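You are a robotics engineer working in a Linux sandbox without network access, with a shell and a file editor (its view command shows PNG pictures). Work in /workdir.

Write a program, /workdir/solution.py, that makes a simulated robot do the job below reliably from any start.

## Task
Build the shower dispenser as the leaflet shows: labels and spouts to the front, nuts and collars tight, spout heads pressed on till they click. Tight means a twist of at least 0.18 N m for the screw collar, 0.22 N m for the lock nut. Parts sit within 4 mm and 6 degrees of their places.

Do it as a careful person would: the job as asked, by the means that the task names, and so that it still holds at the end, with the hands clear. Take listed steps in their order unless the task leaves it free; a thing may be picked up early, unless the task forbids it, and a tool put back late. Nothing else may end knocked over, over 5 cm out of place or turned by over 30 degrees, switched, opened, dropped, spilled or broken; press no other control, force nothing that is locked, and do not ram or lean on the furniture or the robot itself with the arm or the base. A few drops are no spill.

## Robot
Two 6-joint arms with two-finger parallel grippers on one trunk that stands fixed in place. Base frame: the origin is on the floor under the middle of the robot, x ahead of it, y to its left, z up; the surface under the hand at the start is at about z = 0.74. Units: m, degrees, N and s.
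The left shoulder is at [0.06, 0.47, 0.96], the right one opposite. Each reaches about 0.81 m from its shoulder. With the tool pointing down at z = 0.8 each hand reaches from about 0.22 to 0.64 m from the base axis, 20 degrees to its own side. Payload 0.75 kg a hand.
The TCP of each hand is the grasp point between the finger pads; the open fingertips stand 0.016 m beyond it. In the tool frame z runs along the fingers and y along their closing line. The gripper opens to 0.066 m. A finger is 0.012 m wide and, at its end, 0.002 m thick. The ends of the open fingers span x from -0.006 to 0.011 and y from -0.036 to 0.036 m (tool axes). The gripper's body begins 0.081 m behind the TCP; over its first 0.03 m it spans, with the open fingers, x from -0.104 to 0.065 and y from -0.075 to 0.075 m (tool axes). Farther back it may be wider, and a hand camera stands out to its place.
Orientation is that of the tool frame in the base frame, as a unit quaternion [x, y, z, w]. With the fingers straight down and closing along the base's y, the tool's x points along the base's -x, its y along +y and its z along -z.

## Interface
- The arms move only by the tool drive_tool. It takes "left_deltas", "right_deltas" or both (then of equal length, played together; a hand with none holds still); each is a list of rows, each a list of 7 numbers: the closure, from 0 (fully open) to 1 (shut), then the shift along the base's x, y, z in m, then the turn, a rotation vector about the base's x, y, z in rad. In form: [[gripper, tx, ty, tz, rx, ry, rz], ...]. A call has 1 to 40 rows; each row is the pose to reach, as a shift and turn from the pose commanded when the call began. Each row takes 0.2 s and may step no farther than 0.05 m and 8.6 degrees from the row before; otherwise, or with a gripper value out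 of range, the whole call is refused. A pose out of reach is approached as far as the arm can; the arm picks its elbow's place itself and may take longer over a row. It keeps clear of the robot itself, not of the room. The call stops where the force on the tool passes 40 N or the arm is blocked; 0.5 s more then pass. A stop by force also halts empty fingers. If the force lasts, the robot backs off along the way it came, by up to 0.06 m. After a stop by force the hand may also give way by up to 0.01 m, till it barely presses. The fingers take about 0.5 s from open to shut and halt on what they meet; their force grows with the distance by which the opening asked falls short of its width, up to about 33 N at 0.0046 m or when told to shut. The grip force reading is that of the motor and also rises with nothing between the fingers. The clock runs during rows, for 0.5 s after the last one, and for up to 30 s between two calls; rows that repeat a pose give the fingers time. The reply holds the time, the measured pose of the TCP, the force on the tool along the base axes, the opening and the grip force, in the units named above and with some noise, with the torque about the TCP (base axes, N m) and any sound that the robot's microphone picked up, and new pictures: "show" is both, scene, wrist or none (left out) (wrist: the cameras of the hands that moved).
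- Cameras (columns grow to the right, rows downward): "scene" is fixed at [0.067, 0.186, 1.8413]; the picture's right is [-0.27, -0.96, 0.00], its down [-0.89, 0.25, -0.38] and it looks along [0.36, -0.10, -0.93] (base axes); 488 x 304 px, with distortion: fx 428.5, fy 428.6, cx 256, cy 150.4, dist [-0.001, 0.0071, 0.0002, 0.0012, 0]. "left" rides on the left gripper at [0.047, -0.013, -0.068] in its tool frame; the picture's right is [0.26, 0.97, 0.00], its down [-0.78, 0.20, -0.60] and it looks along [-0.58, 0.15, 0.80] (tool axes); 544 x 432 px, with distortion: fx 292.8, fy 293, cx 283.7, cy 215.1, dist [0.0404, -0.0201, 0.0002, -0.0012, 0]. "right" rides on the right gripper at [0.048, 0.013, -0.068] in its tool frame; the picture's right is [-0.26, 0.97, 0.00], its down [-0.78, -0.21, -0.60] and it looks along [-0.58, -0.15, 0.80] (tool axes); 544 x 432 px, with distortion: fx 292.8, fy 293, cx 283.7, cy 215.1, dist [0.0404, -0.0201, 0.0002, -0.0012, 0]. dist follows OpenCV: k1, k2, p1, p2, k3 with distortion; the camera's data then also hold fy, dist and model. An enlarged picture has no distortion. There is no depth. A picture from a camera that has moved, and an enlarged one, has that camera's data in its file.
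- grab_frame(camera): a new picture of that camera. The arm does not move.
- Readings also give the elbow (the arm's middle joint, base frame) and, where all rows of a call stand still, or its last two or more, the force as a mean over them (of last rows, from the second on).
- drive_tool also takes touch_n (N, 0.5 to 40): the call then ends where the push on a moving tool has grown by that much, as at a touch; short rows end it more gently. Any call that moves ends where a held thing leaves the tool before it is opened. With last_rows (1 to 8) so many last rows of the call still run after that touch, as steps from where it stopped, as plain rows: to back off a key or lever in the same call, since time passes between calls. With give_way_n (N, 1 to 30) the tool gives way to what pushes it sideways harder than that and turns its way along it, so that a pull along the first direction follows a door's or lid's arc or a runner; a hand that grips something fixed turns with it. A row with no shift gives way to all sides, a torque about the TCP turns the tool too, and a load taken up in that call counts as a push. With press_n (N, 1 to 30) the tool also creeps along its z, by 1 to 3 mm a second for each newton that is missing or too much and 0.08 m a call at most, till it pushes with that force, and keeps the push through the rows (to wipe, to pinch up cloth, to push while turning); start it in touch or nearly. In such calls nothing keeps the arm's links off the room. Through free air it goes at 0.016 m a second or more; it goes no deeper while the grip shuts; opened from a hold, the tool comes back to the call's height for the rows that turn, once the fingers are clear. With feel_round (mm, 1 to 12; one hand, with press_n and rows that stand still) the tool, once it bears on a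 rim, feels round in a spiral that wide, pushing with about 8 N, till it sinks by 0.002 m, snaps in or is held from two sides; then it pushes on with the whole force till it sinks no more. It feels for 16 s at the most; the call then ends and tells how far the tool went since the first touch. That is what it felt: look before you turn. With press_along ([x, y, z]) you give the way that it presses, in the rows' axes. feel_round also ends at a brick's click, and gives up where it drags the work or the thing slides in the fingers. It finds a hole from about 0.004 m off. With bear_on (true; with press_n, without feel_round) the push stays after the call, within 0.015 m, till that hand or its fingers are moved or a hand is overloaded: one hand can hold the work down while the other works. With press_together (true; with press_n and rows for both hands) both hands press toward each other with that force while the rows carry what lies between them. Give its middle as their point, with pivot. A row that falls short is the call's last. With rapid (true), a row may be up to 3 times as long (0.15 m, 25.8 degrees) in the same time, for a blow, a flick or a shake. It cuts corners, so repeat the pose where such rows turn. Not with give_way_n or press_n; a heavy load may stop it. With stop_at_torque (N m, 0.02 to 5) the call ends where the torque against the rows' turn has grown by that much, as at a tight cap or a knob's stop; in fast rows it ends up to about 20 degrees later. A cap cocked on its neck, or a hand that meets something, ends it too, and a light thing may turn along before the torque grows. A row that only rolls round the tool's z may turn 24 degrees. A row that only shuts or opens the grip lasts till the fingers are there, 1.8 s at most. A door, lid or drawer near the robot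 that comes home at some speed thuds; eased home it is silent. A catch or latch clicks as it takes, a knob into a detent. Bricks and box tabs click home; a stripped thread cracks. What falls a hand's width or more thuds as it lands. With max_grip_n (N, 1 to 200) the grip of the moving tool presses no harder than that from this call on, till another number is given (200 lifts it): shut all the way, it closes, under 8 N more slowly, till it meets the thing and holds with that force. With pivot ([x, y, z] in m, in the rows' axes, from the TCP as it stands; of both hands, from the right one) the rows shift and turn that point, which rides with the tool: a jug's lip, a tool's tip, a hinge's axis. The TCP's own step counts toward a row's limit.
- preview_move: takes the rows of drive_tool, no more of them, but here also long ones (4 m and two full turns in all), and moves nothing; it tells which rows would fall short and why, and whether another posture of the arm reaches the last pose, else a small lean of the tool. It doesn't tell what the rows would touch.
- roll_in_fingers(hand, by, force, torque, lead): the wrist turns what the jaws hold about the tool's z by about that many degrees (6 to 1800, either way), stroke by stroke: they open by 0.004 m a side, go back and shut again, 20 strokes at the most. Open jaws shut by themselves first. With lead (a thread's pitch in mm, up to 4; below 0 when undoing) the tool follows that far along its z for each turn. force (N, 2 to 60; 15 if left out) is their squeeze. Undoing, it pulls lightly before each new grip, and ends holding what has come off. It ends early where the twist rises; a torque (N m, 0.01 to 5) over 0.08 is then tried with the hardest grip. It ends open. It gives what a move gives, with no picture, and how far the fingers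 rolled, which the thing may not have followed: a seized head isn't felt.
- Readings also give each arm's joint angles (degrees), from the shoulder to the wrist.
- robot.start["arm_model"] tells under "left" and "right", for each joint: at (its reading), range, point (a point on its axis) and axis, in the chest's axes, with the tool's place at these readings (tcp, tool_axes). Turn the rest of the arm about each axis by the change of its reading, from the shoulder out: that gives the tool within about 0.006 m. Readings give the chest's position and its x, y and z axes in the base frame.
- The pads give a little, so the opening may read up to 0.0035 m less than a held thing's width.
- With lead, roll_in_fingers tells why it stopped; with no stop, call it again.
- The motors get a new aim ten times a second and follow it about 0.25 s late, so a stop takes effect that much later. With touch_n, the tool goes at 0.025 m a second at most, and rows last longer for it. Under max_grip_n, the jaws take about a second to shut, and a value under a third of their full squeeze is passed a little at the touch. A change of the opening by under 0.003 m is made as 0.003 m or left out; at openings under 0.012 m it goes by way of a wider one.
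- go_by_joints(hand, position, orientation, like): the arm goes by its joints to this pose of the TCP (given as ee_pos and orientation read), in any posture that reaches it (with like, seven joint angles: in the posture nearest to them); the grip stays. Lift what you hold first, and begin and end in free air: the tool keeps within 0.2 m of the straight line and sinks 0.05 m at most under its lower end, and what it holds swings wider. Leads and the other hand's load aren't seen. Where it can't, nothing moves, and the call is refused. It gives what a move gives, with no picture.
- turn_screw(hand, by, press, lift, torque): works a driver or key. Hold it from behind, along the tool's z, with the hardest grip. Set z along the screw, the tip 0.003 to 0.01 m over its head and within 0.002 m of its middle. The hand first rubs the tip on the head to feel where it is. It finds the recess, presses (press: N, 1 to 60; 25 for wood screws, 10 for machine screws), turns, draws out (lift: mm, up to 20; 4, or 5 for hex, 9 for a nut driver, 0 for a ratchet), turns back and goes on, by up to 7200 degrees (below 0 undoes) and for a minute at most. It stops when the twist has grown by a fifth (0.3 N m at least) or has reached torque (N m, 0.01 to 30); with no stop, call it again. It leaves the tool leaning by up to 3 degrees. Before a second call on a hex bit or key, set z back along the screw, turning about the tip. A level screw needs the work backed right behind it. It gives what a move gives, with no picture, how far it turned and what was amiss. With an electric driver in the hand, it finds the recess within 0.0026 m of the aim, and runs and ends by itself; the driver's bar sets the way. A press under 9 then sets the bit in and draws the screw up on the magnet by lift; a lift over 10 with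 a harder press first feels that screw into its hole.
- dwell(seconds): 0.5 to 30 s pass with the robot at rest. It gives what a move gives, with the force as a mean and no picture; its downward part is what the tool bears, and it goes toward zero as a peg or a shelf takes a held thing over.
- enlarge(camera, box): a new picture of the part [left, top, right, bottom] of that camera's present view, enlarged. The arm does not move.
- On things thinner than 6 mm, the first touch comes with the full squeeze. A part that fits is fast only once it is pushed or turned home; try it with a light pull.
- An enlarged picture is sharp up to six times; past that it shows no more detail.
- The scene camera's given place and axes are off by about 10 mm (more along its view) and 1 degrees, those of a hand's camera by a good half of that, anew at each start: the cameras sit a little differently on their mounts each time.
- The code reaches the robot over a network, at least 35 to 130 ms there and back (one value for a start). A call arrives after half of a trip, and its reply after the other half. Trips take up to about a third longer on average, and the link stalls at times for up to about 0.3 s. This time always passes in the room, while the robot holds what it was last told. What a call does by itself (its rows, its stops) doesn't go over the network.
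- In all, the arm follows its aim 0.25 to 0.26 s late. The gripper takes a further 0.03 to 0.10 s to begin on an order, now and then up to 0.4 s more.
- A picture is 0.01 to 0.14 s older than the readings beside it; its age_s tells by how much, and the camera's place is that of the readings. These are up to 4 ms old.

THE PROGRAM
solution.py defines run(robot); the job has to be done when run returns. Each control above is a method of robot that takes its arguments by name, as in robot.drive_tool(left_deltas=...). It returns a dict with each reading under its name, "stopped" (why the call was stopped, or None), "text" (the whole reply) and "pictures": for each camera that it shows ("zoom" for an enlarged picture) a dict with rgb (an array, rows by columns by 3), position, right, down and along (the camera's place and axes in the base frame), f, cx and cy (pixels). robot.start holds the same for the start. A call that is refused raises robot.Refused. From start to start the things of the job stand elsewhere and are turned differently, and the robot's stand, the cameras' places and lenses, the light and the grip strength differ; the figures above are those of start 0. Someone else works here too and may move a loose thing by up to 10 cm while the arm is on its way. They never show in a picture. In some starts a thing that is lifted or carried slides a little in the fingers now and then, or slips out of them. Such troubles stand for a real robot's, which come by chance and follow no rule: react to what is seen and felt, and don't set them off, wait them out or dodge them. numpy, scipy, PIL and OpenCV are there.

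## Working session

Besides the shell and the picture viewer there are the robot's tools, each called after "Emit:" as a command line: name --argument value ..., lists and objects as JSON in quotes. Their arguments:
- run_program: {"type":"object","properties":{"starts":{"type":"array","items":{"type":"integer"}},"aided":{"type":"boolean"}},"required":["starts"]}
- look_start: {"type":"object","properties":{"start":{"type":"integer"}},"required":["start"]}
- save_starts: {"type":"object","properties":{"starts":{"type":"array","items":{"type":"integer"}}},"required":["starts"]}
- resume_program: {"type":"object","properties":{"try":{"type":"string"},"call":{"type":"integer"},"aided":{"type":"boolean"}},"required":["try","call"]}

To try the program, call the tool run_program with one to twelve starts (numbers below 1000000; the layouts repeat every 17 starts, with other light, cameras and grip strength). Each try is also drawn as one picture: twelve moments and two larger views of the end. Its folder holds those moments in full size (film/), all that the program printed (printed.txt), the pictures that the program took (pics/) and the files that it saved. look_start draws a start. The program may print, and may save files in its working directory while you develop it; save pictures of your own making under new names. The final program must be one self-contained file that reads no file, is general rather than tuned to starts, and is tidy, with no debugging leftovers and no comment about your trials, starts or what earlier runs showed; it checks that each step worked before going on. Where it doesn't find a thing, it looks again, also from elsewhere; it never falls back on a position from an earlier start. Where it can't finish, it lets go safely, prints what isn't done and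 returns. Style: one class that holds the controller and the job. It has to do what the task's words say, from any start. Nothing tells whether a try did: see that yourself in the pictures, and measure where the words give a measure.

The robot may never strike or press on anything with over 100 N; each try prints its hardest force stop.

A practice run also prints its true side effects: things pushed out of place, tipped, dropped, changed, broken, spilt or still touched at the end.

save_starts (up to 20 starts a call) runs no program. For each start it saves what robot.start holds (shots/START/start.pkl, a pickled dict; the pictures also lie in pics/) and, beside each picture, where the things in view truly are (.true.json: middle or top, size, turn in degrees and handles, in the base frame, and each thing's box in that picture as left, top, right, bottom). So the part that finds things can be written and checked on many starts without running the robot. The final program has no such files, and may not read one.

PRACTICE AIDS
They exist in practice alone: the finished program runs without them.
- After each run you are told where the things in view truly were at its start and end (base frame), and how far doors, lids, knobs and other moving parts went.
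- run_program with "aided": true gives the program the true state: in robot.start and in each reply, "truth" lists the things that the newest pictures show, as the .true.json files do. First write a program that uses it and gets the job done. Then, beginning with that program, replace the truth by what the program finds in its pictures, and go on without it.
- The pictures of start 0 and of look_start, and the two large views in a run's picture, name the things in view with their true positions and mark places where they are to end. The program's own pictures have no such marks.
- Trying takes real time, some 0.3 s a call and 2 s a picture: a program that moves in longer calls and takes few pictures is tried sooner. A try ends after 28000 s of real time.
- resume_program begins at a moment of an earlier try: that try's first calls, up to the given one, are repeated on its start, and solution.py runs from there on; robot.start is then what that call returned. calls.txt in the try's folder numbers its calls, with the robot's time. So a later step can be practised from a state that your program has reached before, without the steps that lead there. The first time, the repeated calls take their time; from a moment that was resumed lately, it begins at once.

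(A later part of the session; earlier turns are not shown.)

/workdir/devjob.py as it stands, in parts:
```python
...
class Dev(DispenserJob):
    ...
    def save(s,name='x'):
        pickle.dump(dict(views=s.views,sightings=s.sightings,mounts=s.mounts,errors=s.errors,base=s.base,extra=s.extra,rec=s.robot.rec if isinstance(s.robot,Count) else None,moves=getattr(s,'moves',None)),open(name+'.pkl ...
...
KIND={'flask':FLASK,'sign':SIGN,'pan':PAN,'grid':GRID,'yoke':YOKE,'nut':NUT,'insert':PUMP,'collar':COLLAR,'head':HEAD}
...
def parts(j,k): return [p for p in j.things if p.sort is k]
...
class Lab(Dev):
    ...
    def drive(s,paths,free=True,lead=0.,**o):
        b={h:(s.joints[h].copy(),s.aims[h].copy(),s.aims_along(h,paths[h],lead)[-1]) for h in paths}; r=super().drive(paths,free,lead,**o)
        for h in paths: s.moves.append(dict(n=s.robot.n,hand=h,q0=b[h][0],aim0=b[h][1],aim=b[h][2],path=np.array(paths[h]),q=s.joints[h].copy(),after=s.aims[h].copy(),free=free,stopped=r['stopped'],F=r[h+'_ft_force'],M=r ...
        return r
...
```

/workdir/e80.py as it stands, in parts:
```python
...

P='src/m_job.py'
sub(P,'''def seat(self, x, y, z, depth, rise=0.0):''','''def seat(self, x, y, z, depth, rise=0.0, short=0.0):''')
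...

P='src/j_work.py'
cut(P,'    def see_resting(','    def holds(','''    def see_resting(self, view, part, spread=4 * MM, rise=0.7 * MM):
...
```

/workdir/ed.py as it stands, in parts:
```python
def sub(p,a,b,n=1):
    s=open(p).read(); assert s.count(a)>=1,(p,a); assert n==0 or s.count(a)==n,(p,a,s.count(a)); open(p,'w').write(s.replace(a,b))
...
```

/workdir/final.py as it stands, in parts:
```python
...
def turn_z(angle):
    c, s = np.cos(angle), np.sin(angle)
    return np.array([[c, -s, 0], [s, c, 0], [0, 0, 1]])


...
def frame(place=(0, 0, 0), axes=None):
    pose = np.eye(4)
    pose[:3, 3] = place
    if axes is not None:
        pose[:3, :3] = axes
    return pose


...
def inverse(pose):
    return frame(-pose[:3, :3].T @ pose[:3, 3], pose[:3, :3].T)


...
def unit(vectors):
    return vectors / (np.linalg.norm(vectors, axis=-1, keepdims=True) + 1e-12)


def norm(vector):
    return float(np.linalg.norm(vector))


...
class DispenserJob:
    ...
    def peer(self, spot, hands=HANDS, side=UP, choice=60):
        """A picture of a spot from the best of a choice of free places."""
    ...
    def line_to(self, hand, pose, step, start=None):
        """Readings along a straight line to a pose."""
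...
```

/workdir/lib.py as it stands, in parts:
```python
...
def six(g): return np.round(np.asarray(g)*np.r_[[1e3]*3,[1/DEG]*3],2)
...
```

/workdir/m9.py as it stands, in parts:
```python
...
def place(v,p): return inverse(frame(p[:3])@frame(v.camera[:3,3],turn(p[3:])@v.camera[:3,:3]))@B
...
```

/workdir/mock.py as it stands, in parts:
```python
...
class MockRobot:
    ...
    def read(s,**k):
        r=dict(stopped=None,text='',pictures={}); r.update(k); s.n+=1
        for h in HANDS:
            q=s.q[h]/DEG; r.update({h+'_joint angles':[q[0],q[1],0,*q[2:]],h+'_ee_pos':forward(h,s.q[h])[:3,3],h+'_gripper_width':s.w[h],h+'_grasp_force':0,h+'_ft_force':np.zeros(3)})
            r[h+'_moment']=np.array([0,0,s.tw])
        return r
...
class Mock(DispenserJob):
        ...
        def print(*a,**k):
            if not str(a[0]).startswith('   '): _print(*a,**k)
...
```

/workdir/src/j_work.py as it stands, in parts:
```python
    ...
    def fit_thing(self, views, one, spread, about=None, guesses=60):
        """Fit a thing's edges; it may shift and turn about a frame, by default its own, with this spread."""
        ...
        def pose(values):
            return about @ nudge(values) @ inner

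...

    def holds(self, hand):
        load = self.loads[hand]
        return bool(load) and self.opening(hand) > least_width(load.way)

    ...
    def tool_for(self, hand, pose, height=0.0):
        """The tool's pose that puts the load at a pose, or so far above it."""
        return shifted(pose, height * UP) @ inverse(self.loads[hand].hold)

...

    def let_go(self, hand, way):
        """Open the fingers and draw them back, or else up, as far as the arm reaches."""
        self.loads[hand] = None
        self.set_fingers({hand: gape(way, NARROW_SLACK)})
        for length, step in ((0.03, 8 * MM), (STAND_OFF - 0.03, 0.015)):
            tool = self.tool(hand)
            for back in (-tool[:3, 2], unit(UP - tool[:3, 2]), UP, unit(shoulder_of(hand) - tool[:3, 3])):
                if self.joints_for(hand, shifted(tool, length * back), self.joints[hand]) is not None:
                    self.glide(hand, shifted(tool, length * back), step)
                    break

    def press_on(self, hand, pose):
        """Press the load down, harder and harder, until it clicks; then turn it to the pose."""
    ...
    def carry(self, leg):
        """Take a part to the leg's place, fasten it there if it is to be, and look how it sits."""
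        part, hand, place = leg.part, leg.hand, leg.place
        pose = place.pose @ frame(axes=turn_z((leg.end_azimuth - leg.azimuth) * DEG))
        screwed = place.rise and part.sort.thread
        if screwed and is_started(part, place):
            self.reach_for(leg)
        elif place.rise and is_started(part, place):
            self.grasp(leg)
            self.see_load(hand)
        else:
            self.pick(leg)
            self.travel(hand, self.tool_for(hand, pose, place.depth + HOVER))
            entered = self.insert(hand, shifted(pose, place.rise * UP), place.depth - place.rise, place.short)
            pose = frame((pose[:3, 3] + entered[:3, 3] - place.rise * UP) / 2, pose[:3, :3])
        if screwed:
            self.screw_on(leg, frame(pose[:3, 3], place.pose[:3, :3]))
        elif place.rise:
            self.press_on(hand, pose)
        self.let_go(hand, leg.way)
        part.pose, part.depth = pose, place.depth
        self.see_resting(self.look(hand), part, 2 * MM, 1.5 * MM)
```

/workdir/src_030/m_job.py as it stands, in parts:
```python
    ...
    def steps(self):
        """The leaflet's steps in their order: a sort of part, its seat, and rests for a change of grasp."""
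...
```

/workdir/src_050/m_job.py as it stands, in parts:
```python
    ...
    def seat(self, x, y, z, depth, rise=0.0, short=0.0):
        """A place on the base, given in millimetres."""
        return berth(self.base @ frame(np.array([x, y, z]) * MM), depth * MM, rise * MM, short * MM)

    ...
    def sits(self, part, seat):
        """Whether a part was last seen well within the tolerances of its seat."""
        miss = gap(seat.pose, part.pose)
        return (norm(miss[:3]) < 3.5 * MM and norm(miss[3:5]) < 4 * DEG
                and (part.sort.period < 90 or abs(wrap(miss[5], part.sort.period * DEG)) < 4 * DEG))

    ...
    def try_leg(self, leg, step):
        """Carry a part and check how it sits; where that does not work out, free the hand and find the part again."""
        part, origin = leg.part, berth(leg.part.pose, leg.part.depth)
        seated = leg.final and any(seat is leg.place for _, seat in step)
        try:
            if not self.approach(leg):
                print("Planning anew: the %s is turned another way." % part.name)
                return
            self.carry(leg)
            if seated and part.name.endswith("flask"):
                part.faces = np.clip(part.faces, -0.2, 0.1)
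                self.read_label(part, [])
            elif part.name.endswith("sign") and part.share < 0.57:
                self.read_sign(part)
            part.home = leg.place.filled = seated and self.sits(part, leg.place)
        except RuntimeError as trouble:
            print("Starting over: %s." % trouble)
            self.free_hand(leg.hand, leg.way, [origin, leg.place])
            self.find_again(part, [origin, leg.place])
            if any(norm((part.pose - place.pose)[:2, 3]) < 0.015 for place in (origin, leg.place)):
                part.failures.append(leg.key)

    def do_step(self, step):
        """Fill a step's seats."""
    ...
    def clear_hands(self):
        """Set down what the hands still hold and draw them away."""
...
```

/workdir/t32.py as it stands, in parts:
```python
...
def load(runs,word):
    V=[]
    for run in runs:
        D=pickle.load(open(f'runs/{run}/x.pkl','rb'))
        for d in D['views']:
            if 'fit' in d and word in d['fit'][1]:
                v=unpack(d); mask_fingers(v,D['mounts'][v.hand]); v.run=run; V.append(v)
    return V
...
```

```bash
cd /workdir; for d in runs/048_* runs/050_*; do echo "== $d"; python - "$d" <<'E'
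import sys,re
txt=open(sys.argv[1]+'/log.txt').read().split('== MARK')
for b in txt:
    if 'CARRY drip pan' in b:
        for l in b.splitlines():
            if re.search('CARRY|TAP|RESULT',l): print(re.sub(r' +',' ',l).replace('true-est','TE')[:120])
E
done; python an.py "[('050_238',[5,6]),('050_225',[5,6,7])]" 3 0.55 2 270
```

```text
== runs/048_start211
CARRY drip pan l g2 lean-10 az270>90 c0.9 span to [-80.1 0. 6. ]
 TAP 1 stuck -0.4 at [ 0.37 0.03 0.05 0.15 -179.99] TE [-1. -3.4 0.4] yaw 0 tilt 0
 RESULT drip pan [ 0.1 0.24 -1.12 0. 0. -179.81] TE [-0.7 -3.6 1.1] yaw 0 tilt 0
== runs/048_start212
CARRY drip pan l g2 lean-20 az270>90 c1.2 span to [-80.1 -0. 6. ]
 TAP 1 stuck 0.4 at [ 0.38 -0.42 -0.38 0.08 179.81] TE [ 0.2 4.9 -0.4] yaw 0 tilt 0
 RESULT drip pan [ -0.12 0.3 -1.11 0. 0. -179.69] TE [0.6 4.2 1.1] yaw 0 tilt 0
== runs/048_start213
CARRY drip pan l g2 lean-15 az270>90 c0.9 span to [-80.1 0. 6. ]
 TAP 1 stuck 0.7 at [ 1.28 -1.42 -0.4 0.3 179.94] TE [-3. 4.6 0.2] yaw 0 tilt 0
 RESULT drip pan [ 0.51 -0. -0.84 0. 0. 180. ] TE [-2.2 3.2 0.8] yaw 0 tilt 0
== runs/048_start214
CARRY drip pan l g2 lean-15 az270>90 c1.1 span to [-80.1 0. 6. ]
 TAP 1 stuck 0.0 at [ 0.46 0.52 0.32 -0.16 -179.89] TE [ 1.3 -0.6 -0. ] yaw 0 tilt 0
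 RESULT drip pan [ 0.29 0. -0.58 0. 0. -179.72] TE [ 1.5 -0.1 0.6] yaw 0 tilt 0
== runs/048_start215
CARRY drip pan l g2 lean-10 az270>90 c0.8 span to [-80.1 0. 6. ]
 TAP 1 stuck -0.5 at [ -0.25 -0.07 0.13 0.08 179.88] TE [-6.6 -2.2 0.5] yaw 0 tilt 0
 RESULT drip pan [ -0.3 -0. -1.25 0. 0. -179.98] TE [-6.6 -2.2 1.2] yaw 0 tilt 0
== runs/048_start216
CARRY drip pan l g2 lean-10 az270>90 c0.8 span to [-80.1 -0. 6. ]
 TAP 1 stuck 2.8 at [ 1.33 -3.12 -0.61 1.13 179.91] TE [-3.3 -6.6 0.2] yaw 0 tilt 2
 TAP 2 stuck 3.0 at [ 1.53 -3.5 0.76 -1.07 -179.84] TE [-3.5 -6.2 0. ] yaw 0 tilt 2
 TAP 3 stuck 0.4 at [ 0.21 0.47 -0.01 -0.17 -179.75] TE [-3.2 -6. -0.4] yaw 0 tilt 0
 RESULT drip pan [ -0.18 0.46 -1.27 0. 0. -179.48] TE [-2.8 -6. 1.3] yaw 0 tilt 0
== runs/048_start217
CARRY drip pan l g2 lean-5 az270>90 c0.7 span to [-80.1 0. 6. ]
 TAP 1 stuck -0.5 at [ 0.31 0.01 0.19 0.06 -179.92] TE [ 2. -1.3 0.5] yaw 0 tilt 0
 RESULT drip pan [ 0.13 0. -0.85 0. 0. -179.76] TE [ 2.2 -1.3 0.8] yaw 0 tilt 0
== runs/048_start218
CARRY drip pan l g2 lean-15 az270>90 c1.0 span to [-80.1 0. 6. ]
 TAP 1 stuck 0.1 at [ -1.14 -0.82 0.07 0.17 179.86] TE [ 4.6 -3.1 -0.1] yaw 0 tilt 0
 RESULT drip pan [ -0.76 -0. -0.8 0. 0. -179.91] TE [ 4.2 -3.9 0.8] yaw 0 tilt 0
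== runs/048_start219
CARRY drip pan l g2 lean-5 az270>90 c0.7 span to [-80.1 -0. 6. ]
 TAP 1 stuck 0.5 at [ 0.54 -0.08 -0.02 -0.15 -179.96] TE [-0.3 1. -0.5] yaw 0 tilt 0
 RESULT drip pan [ 0.2 0.32 -0.56 0. 0. -179.67] TE [0. 0.6 0.6] yaw 0 tilt 0
== runs/048_start220
CARRY drip pan l g2 lean-10 az270>90 c0.9 span to [-80.1 -0. 6. ]
 TAP 1 stuck 2.4 at [ 1.52 -2.96 0.41 -0.95 -179.99] TE [ 0.8 -3.3 0.6] yaw 0 tilt 2
 TAP 2 stuck -0.4 at [ 0.67 0.44 -0.09 0.22 -179.87] TE [ 0.7 -3.6 0.4] yaw 0 tilt 0
 RESULT drip pan [ 0.68 -0.22 -0.82 0. 0. -179.54] TE [ 0.6 -3. 0.8] yaw -1 tilt 0
== runs/048_start223
CARRY drip pan l g2 lean-5 az270>90 c0.7 span to [-80.1 0. 6. ]
 TAP 1 stuck 1.0 at [ 1.32 -1.33 -0.01 -0.04 -179.91] TE [ 1.2 -4.5 -1. ] yaw 0 tilt 0
 RESULT drip pan [ 1.26 -0.58 -0.21 0. 0. -179.96] TE [ 1.2 -6.3 0.2] yaw 0 tilt 0
== runs/048_start224
CARRY drip pan l g2 lean-30 az270>90 c2.5 span to [-80.1 0. 6. ]
 TAP 1 stuck 4.8 at [ 1.64 -1.71 0.9 -0.4 -179.98] TE [-0.5 -2.9 0.2] yaw 0 tilt 2
 TAP 2 stuck 0.8 at [ 0.39 0.02 -0. -0.27 -179.62] TE [-1.4 -3.6 0.2] yaw 0 tilt 0
 RESULT drip pan [ -0.08 -0.03 -0.47 0. 0. -179.56] TE [-0.9 -3.5 0.5] yaw 0 tilt 0
== runs/050_start225
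CARRY drip pan l g2 lean-5 az270>90 c0.8 span to [-80.1 0. 6. ]
 TAP 1 stuck 1.7 at [ 1.22 -2.41 -0.55 0.98 179.88] TE [ 0.8 -3.6 1.3] yaw 0 tilt 2
 TAP 2 stuck 1.5 at [ 0.92 -2.43 0.24 -0.65 -179.87] TE [ 1.1 -3.5 1.5] yaw 0 tilt 2
 RESULT drip pan [ 0.34 -0.22 1.07 0. 0. 179.98] TE [ 0.6 -4.6 1.9] yaw 0 tilt 2
== runs/050_start226
CARRY drip pan l g2 lean-10 az270>90 c0.9 span to [-80.1 0. 6. ]
 TAP 1 stuck 0.0 at [ 0.07 -0.74 -0.25 0.24 179.97] TE [-0.6 -1. -0. ] yaw 0 tilt 0
 RESULT drip pan [ 0.11 -0.16 -1.04 0. 0. 179.97] TE [-0.6 -1.5 1. ] yaw 0 tilt 0
== runs/050_start227
CARRY drip pan l g2 lean-5 az270>90 c0.7 span to [-80.1 0. 6. ]
 TAP 1 stuck -0.0 at [ 0.12 -1.21 -0.14 0.31 179.94] TE [ 0.7 -0.6 0. ] yaw 0 tilt 0
 RESULT drip pan [ 0.08 0. -1.18 0. 0. -179.97] TE [ 0.8 -1.7 1.2] yaw 0 tilt 0
== runs/050_start232
CARRY drip pan l g2 lean-10 az270>90 c0.8 span to [-80.1 0. 6. ]
 TAP 1 stuck -0.1 at [ -0.21 -0.37 -0.13 -0.32 -179.89] TE [-7.4 -2.9 0.1] yaw 0 tilt 0
 RESULT drip pan [ -0.19 -0. -0.87 0. 0. -179.75] TE [-7.4 -3.2 0.9] yaw 0 tilt 0
== runs/050_start233
CARRY drip pan l g2 lean-10 az90>90 c0.8 span to [-80.1 0. 6. ]
 TAP 1 stuck -0.1 at [-0.45 -0.3 -0.07 0.05 0.09] TE [-2.9 -5.2 0.1] yaw 0 tilt 0
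 RESULT drip pan [-0.45 -0.15 -0.97 0. 0. 0.1 ] TE [-2.8 -5.3 1. ] yaw 0 tilt 0
== runs/050_start236
CARRY drip pan l g2 lean-5 az270>90 c0.7 span to [-80.1 -0. 6. ]
 TAP 1 stuck 1.3 at [ 1.61 -0.04 0.21 -0.09 -179.85] TE [-0.6 1. -0.3] yaw 0 tilt 1
 RESULT drip pan [ 1.26 0.01 -0.98 0. 0. -179.76] TE [-0.3 1. 1. ] yaw 0 tilt 0
== runs/050_start238
CARRY drip pan l g2 lean0 az270>90 c0.6 span to [-80.1 0. 6. ]
 TAP 1 stuck 1.0 at [ 1. -1.42 -0.51 0.67 179.94] TE [4.1 0.4 3. ] yaw 0 tilt 6
 RESULT drip pan [ 0.38 0. 1.89 0. 0. -179.76] TE [ 4.6 -1. 1.1] yaw 0 tilt 8
== runs/050_start239
CARRY drip pan l g2 lean35 az90>270 c3.0 span to [-80.1 0. 6. ]
 TAP 1 stuck 0.2 at [ 1.17 0.05 0.01 -0.22 -179.92] TE [ 4.7 -0.8 0.8] yaw 0 tilt 0
 RESULT drip pan [ -0.15 -0.45 0.91 0. 0. -179.93] TE [ 6. -0.2 -0.9] yaw 0 tilt 0
== runs/050_start240
CARRY drip pan l g2 lean-5 az270>90 c0.7 span to [-80.1 0. 6. ]
 TAP 1 stuck 3.3 at [ 1.07 -2.03 -0.72 0.52 179.84] TE [ 0.5 -1.2 -0.3] yaw 0 tilt 2
 TAP 2 stuck 0.1 at [ 1.52 -3.2 -0.54 0.44 179.95] TE [ 1. -1. -0.1] yaw 0 tilt 0
 RESULT drip pan [ 1.15 -0.22 -0.25 0. 0. -179.89] TE [ 1.4 -4. 0.2] yaw 0 tilt 0
== runs/050_start241
CARRY drip pan l g2 lean-30 az270>90 c2.5 span to [-80.1 0. 6. ]
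 TAP 1 stuck 1.2 at [ 0.92 -0.22 -0.51 0.07 179.97] TE [-0.7 -3.4 -0.2] yaw 0 tilt 0
 RESULT drip pan [ 0.98 -0.86 -0.13 0. 0. -179.83] TE [-0.8 -3.8 0.1] yaw 0 tilt 0
== runs/050_start253
CARRY drip pan l g2 lean-5 az270>90 c0.7 span to [-80.1 0. 6. ]
 TAP 1 stuck 0.7 at [ 0.9 -0.3 0.18 -0.54 -179.86] TE [-1. 1.3 -0.7] yaw 0 tilt 0
 RESULT drip pan [ 0.39 0. -0.75 0. 0. -179.61] TE [-0.5 1. 0.8] yaw 0 tilt 0
== runs/050_start258
CARRY drip pan l g2 lean-30 az270>90 c2.5 span to [-80.1 0. 6. ]
CARRY drip pan l g2 lean-30 az270>90 c2.5 span to [-80.1 0. 6. ]
 TAP 1 stuck 1.3 at [ 0.33 -1.01 -0.16 0.59 179.89] TE [-1.1 -3.4 -0.3] yaw 0 tilt 0
 RESULT drip pan [ 0.01 0. -0.53 0. 0. -179.85] TE [-0.8 -4.3 0.5] yaw 0 tilt 0
```

```bash
cd /workdir; cat src/c_view.py | sed -n 1,260p
```

```text
# ---------------------------------------------------------------- pictures and edge fitting

GRAIN = 0.35 * MM


def make_view(picture, hand, joints, opening):
    """One picture of a hand camera, with the readings taken beside it."""
    rgb = picture["rgb"]
    return SimpleNamespace(
        hand=hand, joints=joints, opening=opening, rgb=rgb, size=np.array(rgb.shape[1::-1]),
        focal=np.array([picture["f"], picture.get("fy", picture["f"])]),
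        middle=np.array([picture["cx"], picture["cy"]]), lens=np.array(picture.get("dist", np.zeros(5)), float),
        free=np.ones(rgb.shape[:2], np.uint8), wanted=None, camera=None, blurred={})


def project(view, points):
    """Pixels of points given in the camera's frame."""
    xy = np.clip(points[..., :2] / np.maximum(points[..., 2:], 1e-4), -1.6, 1.6)
    k1, k2, p1, p2 = view.lens[:4]
    x, y = xy[..., 0], xy[..., 1]
    r2 = np.minimum(x * x + y * y, 1.8)
    scale = 1 + k1 * r2 + k2 * r2 * r2
    bent = np.stack([x * scale + 2 * p1 * x * y + p2 * (r2 + 2 * x * x),
                     y * scale + 2 * p2 * x * y + p1 * (r2 + 2 * y * y)], -1)
    return bent * view.focal + view.middle


def pixels_of(view, points):
    return project(view, apply(inverse(view.camera), points))


def shows(view, pixels, margin=3):
    inside = ((pixels >= margin) & (pixels < view.size - 1 - margin)).all(-1)
    at = np.clip(pixels, 0, view.size - 1).astype(int)
    return inside & (view.free[at[..., 1], at[..., 0]] > 0)


def colours(view, pixels, blur=0.7):
    if blur not in view.blurred:
        view.blurred[blur] = cv2.GaussianBlur(view.rgb.astype(np.float32), (0, 0), blur)
    rows = pixels.reshape(-1, pixels.shape[-2], 2).astype(np.float32)
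    found = cv2.remap(view.blurred[blur], rows, None, cv2.INTER_LINEAR, borderMode=cv2.BORDER_REPLICATE)
    return found.reshape(*pixels.shape[:-1], 3)


def edge_peaks(view, pixels, ways, normals, reach):
    """Where edges cross each normal within reach: offsets in pixels and strengths from 0 to 1."""
    step = 1.0 if reach > 10 else 0.5
    across = np.arange(-reach - 3, reach + 3.1, step)
    length = np.clip(np.linalg.norm(ways, axis=1), 2, 14)[:, None, None, None]
    along = np.linspace(-0.5, 0.5, 7)[None, :, None, None] * length * unit(ways)[:, None, None]
    centres = pixels[:, None] + across[None, :, None] * normals[:, None]
    band = colours(view, centres[:, None] + along).mean(1)
    span = round(1 / step)
    slope = np.zeros_like(band)
    slope[:, span:-span] = band[:, 2 * span:] - band[:, :-2 * span]
    grey = slope.mean(2)
    size = np.sqrt(grey ** 2 + 0.7 * (slope - grey[..., None]).var(2))
    level = cv2.blur(band.mean(2), (8 * span + 1, 1))
    contrast = size / (1.5 + 0.018 * level)
    left, here, right = size[:, :-2], size[:, 1:-1], size[:, 2:]
    peak = (here >= left) & (here > right) & shows(view, centres[:, 1:-1], 1)
    if view.wanted is not None:
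        peak &= cv2.remap(view.wanted, centres[:, 1:-1].astype(np.float32), None, cv2.INTER_NEAREST) > 0
    strength = np.where(peak, contrast[:, 1:-1] ** 2 / (1 + contrast[:, 1:-1] ** 2), 0)
    strength *= 0.7 + 0.3 * np.tanh(contrast[:, 1:-1] / 5)
    offset = across[1:-1] + step * np.clip(0.5 * (left - right) / (left - 2 * here + right - 1e-6), -0.5, 0.5)
    best = np.argsort(-strength, 1)[:, :3 + reach // 5]
    return np.take_along_axis(offset, best, 1), np.take_along_axis(strength, best, 1)


def gather_edges(sights, values, covariance, least_reach):
    """Edge peaks beside every visible model edge, and how the edges move with the values.

    A sight is a view with a function that takes the values and gives the visible edge points and
    their directions in the model's frame, and one that gives the model's pose in the camera.
    """
    slopes, offsets, strengths, worths = [], [], [], []
    tiny = 1e-5
    for view, edges, place in sights:
        points, ways = edges(values)
        pose = place(values)
        local = apply(pose, points)
        pixels = project(view, local)
        keep = shows(view, pixels) & (local[:, 2] > 0.015)
        if keep.sum() < 3:
            continue
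        points, ways, pixels = points[keep], ways[keep], pixels[keep]
        grain = np.maximum(1, GRAIN * view.focal[0] / local[keep, 2:])
        runs = project(view, apply(pose, points + ways / 2)) - project(view, apply(pose, points - ways / 2))
        normals = unit(runs[:, ::-1] * (1, -1))
        slope = np.stack([((project(view, apply(place(values + tiny * way), points)) - pixels) * normals).sum(1)
                          for way in np.eye(len(values))], 1) / (tiny * grain)
        spread = np.sqrt(np.einsum("ij,jk,ik->i", slope, covariance, slope))
        reach = int(np.clip(2.8 * np.percentile(spread, 90), least_reach, 70))
        offset, strength = edge_peaks(view, pixels, runs, normals * grain, reach)
        pad = ((0, 0), (0, 17 - offset.shape[1]))
        slants = np.cross(unit(ways @ pose[:3, :3].T), unit(local[keep]))
        worths.append(np.linalg.norm(slants, axis=1, keepdims=True))
        slopes.append(slope)
        offsets.append(np.pad(offset, pad))
        strengths.append(np.pad(strength, pad))
    if not slopes:
        return None
    offsets, worths = np.concatenate(offsets), np.concatenate(worths)
    strengths = np.concatenate(strengths) * worths / worths.mean()
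    used = max(1, int((strengths > 0).any(0).sum()))
    return np.concatenate(slopes), offsets[:, :used].astype(np.float32), strengths[:, :used].astype(np.float32)


def settle(slopes, offsets, strengths, steps, pull, prior, width):
    """Move each guess to the edge peaks within about width pixels; gives the guesses and their scores."""
    for _ in range(3):
        miss = offsets[None] - (steps @ slopes.T).astype(np.float32)[..., None]
        vote = strengths[None] / (1 + (miss / width) ** 2) ** 2
        best = vote.argmax(2)[..., None]
        vote, miss = np.take_along_axis(vote, best, 2)[..., 0], np.take_along_axis(miss, best, 2)[..., 0]
        weight = vote / (2 * width ** 2)
        information = (slopes.T[None] * weight[:, None]) @ slopes
        push = (weight * miss) @ slopes - (steps - pull) @ prior
        steps = steps + np.linalg.solve(information + prior, push[..., None])[..., 0]
    scores = vote.sum(1) - 0.5 * np.einsum("ij,jk,ik->i", steps - pull, prior, steps - pull)
    return steps, scores, information, vote


def fit_edges(sights, covariance, guesses=60):
    """The values, zero beforehand with this covariance, that lay the model's edges on the pictures'."""
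    covariance = np.asarray(covariance, float)
    if covariance.ndim == 1:
        covariance = np.diag(covariance ** 2)
    prior, size = np.linalg.inv(covariance), len(covariance)
    values = np.zeros(size)
    found = gather_edges(sights, values, covariance, 5)
    if found is None:
        return SimpleNamespace(values=values, information=prior * 0, share=0.0, count=0)
    few = [part[::max(1, len(part) // 250)] for part in found]
    spread = np.sqrt(np.einsum("ij,jk,ik->i", few[0], covariance, few[0])).mean()
    steps = np.random.default_rng(0).multivariate_normal(values, 1.3 * covariance, guesses)
    steps[0] = 0
    width = np.clip(spread / 3, 1.5, 6)
    for share in (1, 0.6, 0.35):
        steps, scores, _, _ = settle(*few, steps, values, prior, max(1.5, share * width))
        steps = steps[np.argsort(-scores)[:max(1, len(steps) // 3)]]
    values = steps[0]
    for width in (2.0, 1.0):
        found = gather_edges(sights, values, covariance * 0, 6)
        if found is None:
            return SimpleNamespace(values=values, information=prior * 0, share=0.0, count=0)
        step, _, information, vote = settle(*found, np.zeros((1, size)), -values, prior, width)
        values = values + step[0]
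    return SimpleNamespace(values=values, information=information[0], share=float(vote.mean()), count=vote.shape[1])
```

View /workdir/v/a.png

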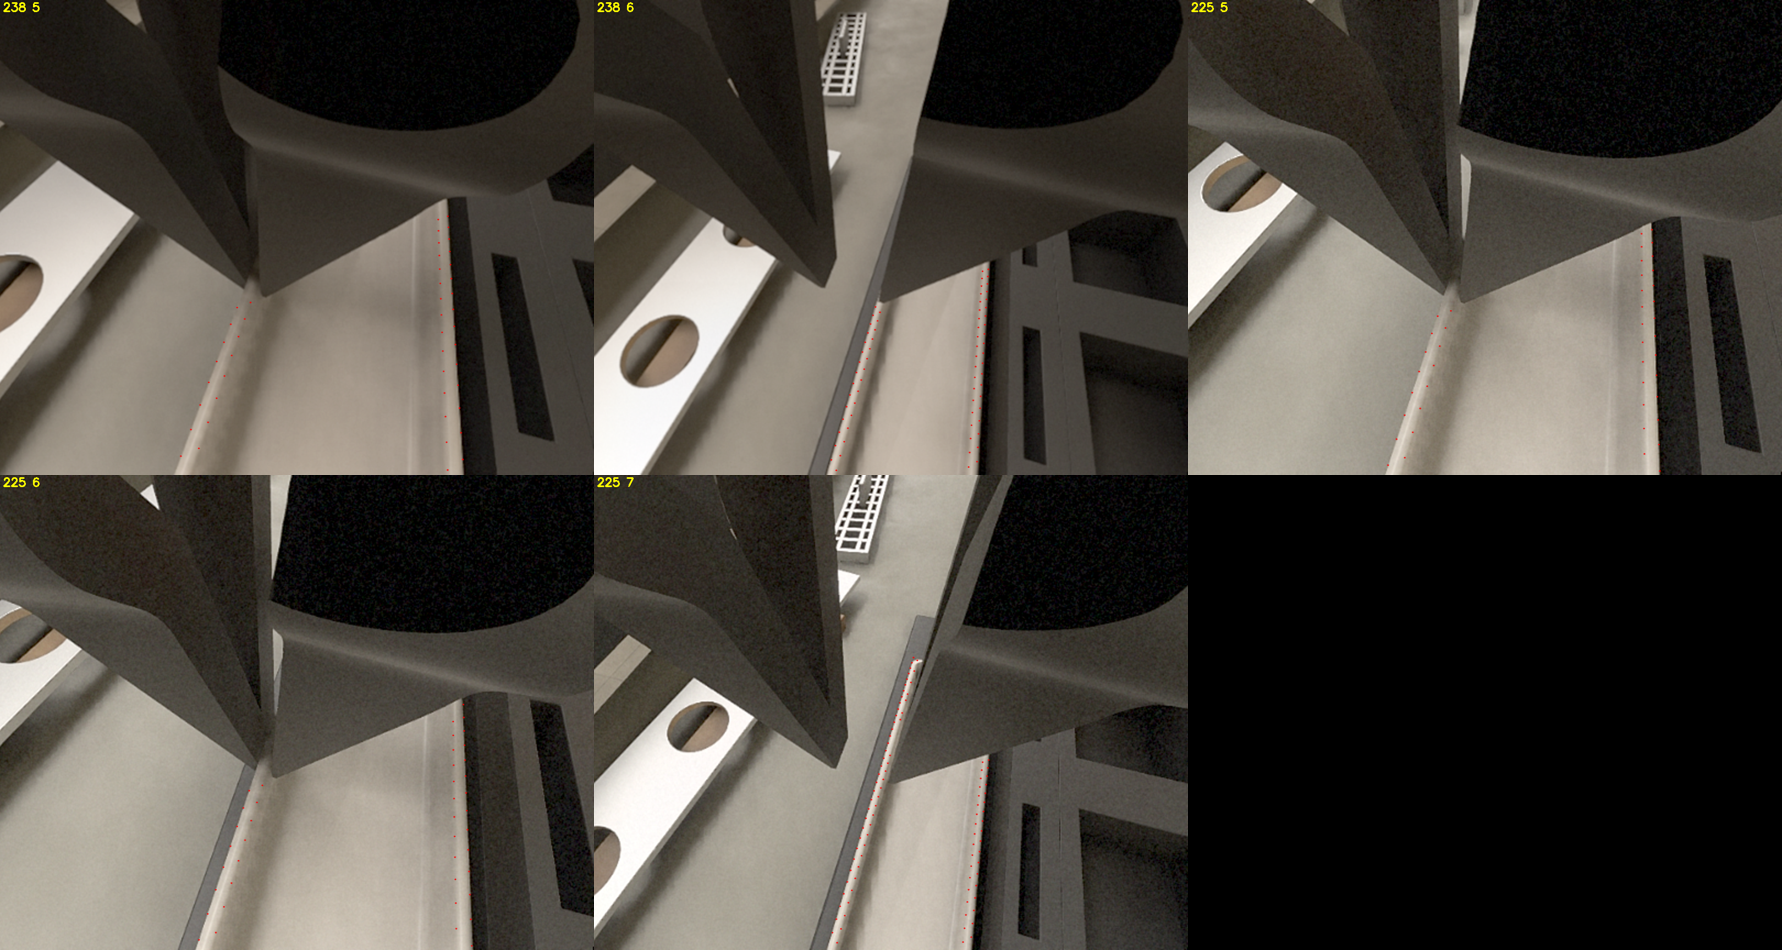

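```bash
cd /workdir; grep -n "def line_to" -A48 src/i_move.py; grep -n "def parts" -A6 src/*.py; grep -n "def read_sign" -A22 src/l_stock.py; ls runs/050_start238/c0[012]* runs/050_start225/c0[012]*; cat t95.py | head -20
```

```text
95:    def line_to(self, hand, pose, step, start=None):
96-        """Readings along a straight line to a pose."""
97-        joints = self.joints[hand] if start is None else start
98-        first = self.tool(hand, joints)
99-        move = gap(first, pose)
100-        count, path = 1 + int(max(norm(move[:3]), 0.3 * norm(move[3:])) / step), []
101-        for share in np.arange(1, count + 1) / count:
102-            joints = self.joints_for(hand, first @ nudge(share * move), joints)
103-            if joints is None:
104-                raise RuntimeError("out of the %s arm's reach" % hand)
105-            path.append(joints)
106-        return path
107-
108-    def glide(self, hand, pose, step=0.015, **options):
109-        path = self.line_to(hand, pose, step)
110-        return self.drive({hand: path + path[-1:]}, **options)
111-
112-    def steady(self, hand, pose, point, tolerance, tries=4):
113-        """Go to a pose again until a point of the tool stands over its place within the tolerance."""
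114-        for _ in range(tries):
115-            miss = apply(self.tool(hand), point) - apply(pose, point)
116-            if norm(miss * (1, 1, 0.6)) < tolerance:
117-                break
118-            self.glide(hand, pose)
119-
120-    def park(self, hand):
121-        if abs(self.joints[hand] - self.park_joints(hand)).max() > 5 * DEG:
122-            self.travel(hand, self.park_joints(hand))
123-
124-    # ------------------------------------------------------------ choosing grasps
125-
126-    def grasp_options(self, part, place, slack, keys=None, quick=False, canted=False):
127-        """The cost, the best azimuth and the opening of every grasp that a hand can make on the part at this place."""
128-        sort, options = part.sort, {}
129-        near = [one for one in self.things + self.unknown if one is not part and is_near(one, place.pose)]
130-        near.append(thing(part.name, part.shape, place.pose))
131-        for hand, (index, way) in itertools.product(HANDS, enumerate(sort.grips)):
132-            for lean, azimuth in itertools.product(way.leans, way.azimuths):
133-                key = (hand, index, lean, azimuth % sort.period)
134-                if (key not in keys if keys else way.cant and not canted) or quick and azimuth % 45 >= 15:
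135-                    continue
136-                pose = place.pose @ grasp_pose(way, azimuth, lean)
137-                slant = np.arccos(np.clip(-pose[2, 2], -1, 1)) / DEG
138-                if slant > 72:
139-                    continue
140-                cost, bound = way.cost + (slant / 45) ** 2, options.get(key, (np.inf,))[0]
141-                steps, shifts = [], [(place.depth + HOVER) * UP, 0, -0.03 * pose[:3, 2], -STAND_OFF * pose[:3, 2]]
142-                for shift in shifts[:1] if quick else shifts:
143-                    steps.append(self.joints_for(hand, shifted(pose, shift), steps[0] if steps else None))
src/l_stock.py:102:    def parts(self, *sorts):
src/l_stock.py-103-        return [one for sort in sorts for one in self.things if one.sort is sort]
70:    def read_sign(self, sign):
71-        """Look a sign in the face; the end of a fallen one that bears the pale lettering is taken as its top."""
72-        side = np.sign(sign.pose[:3, 0] @ (-0.2, 0, 1))
73-        view = self.peer(apply(sign.pose, 20 * MM * UP), side=unit(side * sign.pose[:3, 0] + 0.7 * UP))
74-        self.see_resting(view, sign, tilts=() if is_lying(sign.pose) else SIGN_TILTS)
75-        top, foot = (apply(sign.pose, np.array([(2.5 * side, y, z) for y in range(-16, 17) for z in heights]) * MM)
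76-                     for heights in ((24, 27), (7, 10)))
77-        clear = ~np.any([hidden_among(self.things, band, view.camera[:3, 3]) for band in (top, foot)], 0)
78-        paler = (colours(view, pixels_of(view, foot)) - colours(view, pixels_of(view, top))).mean(1)
79-        if is_lying(sign.pose) and paler[clear].sum() > 0:
80-            sign.pose = sign.pose @ frame(34 * MM * UP, turn_y(np.pi))
81-
82-    def take_stock(self, views):
83-        """Find the leaflet, every part and the racks that some of them stand in."""
84-        views = [self.locate_view(view) for view in views + self.survey()]
85-        behind = level_grid(self.base[:2, 3] + (0.2, 0), (0.16, 0.4), CELL)
86-        for sort in [LEAFLET] + FLASKS + [PUMP] * 3 + [YOKE, PAN, GRID] + SIGNS + [HEAD] * 3 + [NUT] * 2 + [COLLAR] * 3:
87-            part = thing(sort.name, sort.shape, None, sort)
88-            mates = [one for one in self.things if one.depth == sort.depth > 0]
89-            grid = level_grid(mates[0].pose[:2, 3], (0.15, 0.15), CELL) if mates else WHOLE_TABLE
90-            self.find(part, views, behind if sort is LEAFLET else grid, sort.stances[:1])
91-            self.things.append(part)
92-        for shape, sorts in ((SIGN_RACK, SIGNS), (PUMP_RACK, [PUMP]), (YOKE_RESTS, [YOKE])):
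runs/050_start225/c00_121.ck
runs/050_start225/c01_150.ck
runs/050_start225/c02_178.ck
runs/050_start238/c00_129.ck
runs/050_start238/c01_152.ck
runs/050_start238/c02_174.ck
exec(open('/workdir/t84.py').read().split("\nif __name__=='__main__':\n  n=0")[0])
j=state('048_start224',110); j.unknown=[]
p=max(j.parts(COLLAR),key=lambda p:p.pose[0,3]); t0=time.time()
o=j.grasp_options(p,p,NARROW_SLACK,canted=True); print(len(o),time.time()-t0)
for k,v in sorted(o.items(),key=lambda kv:kv[1][0])[:12]:
    way=COLLAR.grips[k[1]]; pose=p.pose@grasp_pose(way,v[1],k[2]); q=j.joints_for('right',pose)
    print(k,round(way.cant/DEG),round(v[0],1),v[1],'room %.1f'%(1e3*clearances(arm_balls('right',j.true_joints('right',q),v[2]),[t for t in j.things if t is not p]).min()),round(q[2]/DEG))
t0=time.time(); l=j.clearing_leg(); print(time.time()-t0, l.cost, l.part and (legstr(l),l.way.cant/DEG,l.place.pose[:3,3]))
```

```bash
cd /workdir; cat > e1.py <<'E'
from ed import *
sub('src/j_work.py','''    def holds(self, hand):
''','''    def see_on_base(self, part):
        """Note the pose of a part on the base, tilt and all, from pictures that show both of them whole."""
        base, views = next(one for one in self.things if one.shape is BASE), []
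        for hand in HANDS:
            view = self.peer(part.pose[:3, 3], [hand], unit(self.base[:3, :3] @ (-0.7, 0.5 * SIDE[hand], 1)))
            fit = self.fit_thing([view], base, np.r_[[2 * MM] * 3, [0.5 * DEG] * 3])
            view.camera = base.pose @ inverse(fit.pose) @ view.camera
            views.append(view)
        fit = self.fit_thing(views, part, np.r_[[2 * MM] * 3, 1.2 * DEG, 4 * DEG, 0.7 * DEG], guesses=150)
        if fit.share < 0.3:
            raise RuntimeError("the %s is not where it was" % part.name)
        part.pose = fit.pose

    def holds(self, hand):
''')
sub('src/j_work.py','''    def let_go(self, hand, way):
''','''    def shuffle(self, hand, pose):
        """Slide the load round under a light push, so that an edge which rests on a rim drops in."""
        asides = [turn_z(angle * DEG) @ (3.5 * MM, 0, 0) for angle in range(0, 451, 45)] + [np.zeros(3)] * 2
        tools = [self.tool_for(hand, pose @ frame(aside), -2 * MM) for aside in asides]
        self.drive({hand: [self.line_to(hand, tool, 1)[-1] for tool in tools]}, free=False)

    def let_go(self, hand, way):
''')
sub('src/j_work.py','''            self.press_on(hand, pose)
        self.let_go(hand, leg.way)
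''','''            self.press_on(hand, pose)
        elif part.sort is PAN and place.depth:
            self.shuffle(hand, pose)
        self.let_go(hand, leg.way)
''')
sub('src/m_job.py','''            elif part.name.endswith("sign") and part.share < 0.57:
''','''            elif seated and part.sort is PAN:
                self.see_on_base(part)
            elif part.name.endswith("sign") and part.share < 0.57:
''')
sub('src/m_job.py','''        return (norm(miss[:3]) < 3.5 * MM and norm(miss[3:5]) < 4 * DEG
''','''        return (norm(miss[:3]) < 3.5 * MM and miss[2] < seat.short and norm(miss[3:5]) < 4 * DEG
''')
E
python e1.py; cat lib.py | head -20
cat > solution.py <<'E'
exec(open('/workdir/devjob.py').read())
import traceback
def run(robot):
    t=robot.start['t']; C=[f for f in _g.glob('/workdir/runs/050_start2[23][58]/c01_*.ck')]
    ck=min(C,key=lambda f:abs(pickle.load(open(f,'rb'))['reply']['t']-t))
    j=Lab(robot,ck); print(ck)
    try:
        K={k.name:k for k in list(KIND.values())+SIGNS+FLASKS+[LEAFLET]}
        j.steps=[[(K[k.name],seat) for k,seat in st] for st in j.steps]
        p=j.parts(PAN)[0]; seat=j.steps[0][0][1]
        j.see_on_base(p); print('ONBASE',six(gap(seat.pose,p.pose)),j.sits(p,seat))
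        p.home=seat.filled=False
        j.do_step(j.steps[0]); print('ONBASE',six(gap(seat.pose,p.pose)),j.sits(p,seat))
        j.clear_hands(); print('DONE',j.robot.n,round(time.time()-j.t0))
    except Exception: print(traceback.format_exc())
    finally: j.save()
E
```

```text
import glob as _g,pickle,json,os,sys,time
_src="\n\n".join(open(_f).read() for _f in sorted(_g.glob("/workdir/src/*.py"))); import linecache as _lc; _lc.cache["SRC"]=(len(_src),None,_src.splitlines(True),"SRC"); exec(compile(_src,"SRC","exec"))
sys.path.insert(0,'/workdir')
from scipy.optimize import least_squares
from ld import gam,sheet
np.set_printoptions(linewidth=200,suppress=True)
def draw(v,pts,scale=1.5,g=0.6,col=(255,0,0),im=None):
    if im is None: im=cv2.resize(gam(v.rgb,g),None,fx=scale,fy=scale,interpolation=cv2.INTER_CUBIC)
    for u in pts:
        if abs(u).max()<5000: cv2.circle(im,tuple(np.round(((u+.5)*scale-.5)*16).astype(int)),14,col,-1,cv2.LINE_AA,4)
    return im
def truth(s):
    T={}
    for f in _g.glob(f'/workdir/shots/{s%17}/pics/*.true.json'):
        for t in json.load(open(f))['things']: T[(t['name'],tuple(t['centre']))]=t
    return list(T.values())
def pack(v):
    d=dict(vars(v)); d['rgb']=cv2.imencode('.png',v.rgb)[1]; d['blurred']={}; d['free']=None; return d
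def unpack(d):
    v=SimpleNamespace(**d); v.rgb=cv2.imdecode(d['rgb'],1); v.free=np.ones(v.rgb.shape[:2],np.uint8); v.blurred={}; v.beside={}; v.wanted=None; return v
```

Emit:
resume_program --try "050_start238" --call 152 --aided true

```text
start 238: the program ran to its end; ended at 405 s after 35 calls; force stops 0; side effects: none; picture: runs/051_start238/film.png
truly, at the start (base frame, m): shampoo flask middle [0.588, 0.272, 0.805], turned -104.0 degrees; shampoo sign middle [0.489, 0.234, 0.761], turned -92.0 degrees; pump insert middle [0.506, -0.152, 0.824], turned -86.0 degrees; conditioner flask middle [0.513, 0.137, 0.805], turned -35.0 degrees; conditioner sign middle [0.495, 0.374, 0.761], turned -92.0 degrees; pump insert middle [0.51, -0.212, 0.824], turned -86.0 degrees; body wash flask middle [0.433, 0.513, 0.805], turned -67.0 degrees; body wash sign middle [0.492, 0.304, 0.761], turned -92.0 degrees; pump insert middle [0.514, -0.271, 0.824], turned -86.0 degrees; locking yoke middle [0.251, 0.011, 0.754], turned -93.0 degrees; drip pan middle [0.34, 0.317, 0.749], turned -92.0 degrees; drip grid middle [0.226, 0.327, 0.754], turned -77.0 degrees; screw collar middle [0.391, -0.139, 0.749], turned -87.0 degrees; spout head middle [0.311, -0.209, 0.751], turned -127.0 degrees; screw collar middle [0.4, -0.295, 0.749], turned -59.0 degrees; spout head middle [0.278, -0.281, 0.751], turned -98.0 degrees
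truly, at the end (base frame, m): shampoo flask middle [0.588, 0.272, 0.805], turned -104.0 degrees; shampoo sign middle [0.489, 0.234, 0.761], turned -92.0 degrees; pump insert middle [0.506, -0.152, 0.824], turned -86.0 degrees; conditioner flask middle [0.513, 0.137, 0.805], turned -35.0 degrees; conditioner sign middle [0.495, 0.374, 0.761], turned -92.0 degrees; pump insert middle [0.51, -0.212, 0.824], turned -86.0 degrees; body wash flask middle [0.433, 0.513, 0.805], turned -67.0 degrees; body wash sign middle [0.492, 0.304, 0.761], turned -92.0 degrees; locking yoke middle [0.251, 0.011, 0.754], turned -93.0 degrees; drip pan middle [0.357, 0.029, 0.755], turned 90.0 degrees; drip grid middle [0.226, 0.327, 0.754], turned -77.0 degrees; screw collar middle [0.391, -0.139, 0.749], turned -87.0 degrees; spout head middle [0.311, -0.209, 0.751], turned -127.0 degrees; screw collar middle [0.4, -0.295, 0.749], turned -59.0 degrees; spout head middle [0.278, -0.281, 0.751], turned -98.0 degrees; screw collar middle [0.439, -0.235, 0.749], turned 167.0 degrees
```

Emit:
resume_program --try "050_start225" --call 150 --aided true

```text
start 225: the program ran to its end; ended at 366 s after 33 calls; force stops 0; side effects: none; picture: runs/052_start225/film.png
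truly, at the start (base frame, m): shampoo flask middle [0.513, 0.26, 0.805], turned -91.0 degrees; shampoo sign middle [0.371, 0.35, 0.761], turned -92.0 degrees; pump insert middle [0.535, -0.146, 0.824], turned -90.0 degrees; conditioner flask middle [0.623, 0.495, 0.805], turned 82.0 degrees; conditioner sign middle [0.377, 0.49, 0.761], turned -92.0 degrees; pump insert middle [0.535, -0.206, 0.824], turned -90.0 degrees; body wash flask middle [0.477, 0.505, 0.805], turned 119.0 degrees; body wash sign middle [0.374, 0.42, 0.761], turned -92.0 degrees; pump insert middle [0.535, -0.266, 0.824], turned -90.0 degrees; locking yoke middle [0.236, 0.156, 0.754], turned -98.0 degrees; drip pan middle [0.313, 0.44, 0.749], turned -90.0 degrees; drip grid middle [0.245, 0.427, 0.754], turned -82.0 degrees; screw collar middle [0.455, -0.094, 0.749], turned -88.0 degrees; spout head middle [0.394, -0.039, 0.751], turned -92.0 degrees; screw collar middle [0.456, -0.187, 0.749], turned 6.0 degrees; spout head middle [0.222, -0.113, 0.751], turned -84.0 degrees
truly, at the end (base frame, m): shampoo flask middle [0.513, 0.26, 0.805], turned -91.0 degrees; shampoo sign middle [0.371, 0.35, 0.761], turned -92.0 degrees; pump insert middle [0.535, -0.146, 0.824], turned -90.0 degrees; conditioner flask middle [0.623, 0.495, 0.805], turned 82.0 degrees; conditioner sign middle [0.377, 0.49, 0.761], turned -92.0 degrees; pump insert middle [0.535, -0.206, 0.824], turned -90.0 degrees; body wash flask middle [0.477, 0.505, 0.805], turned 119.0 degrees; body wash sign middle [0.374, 0.42, 0.761], turned -92.0 degrees; pump insert middle [0.535, -0.266, 0.824], turned -90.0 degrees; locking yoke middle [0.236, 0.156, 0.754], turned -98.0 degrees; drip pan middle [0.358, 0.131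, 0.755], turned 90.0 degrees; drip grid middle [0.245, 0.427, 0.754], turned -82.0 degrees; screw collar middle [0.455, -0.094, 0.749], turned -88.0 degrees; spout head middle [0.394, -0.039, 0.751], turned -92.0 degrees; screw collar middle [0.456, -0.187, 0.749], turned 6.0 degrees; spout head middle [0.222, -0.113, 0.751], turned -84.0 degrees
```

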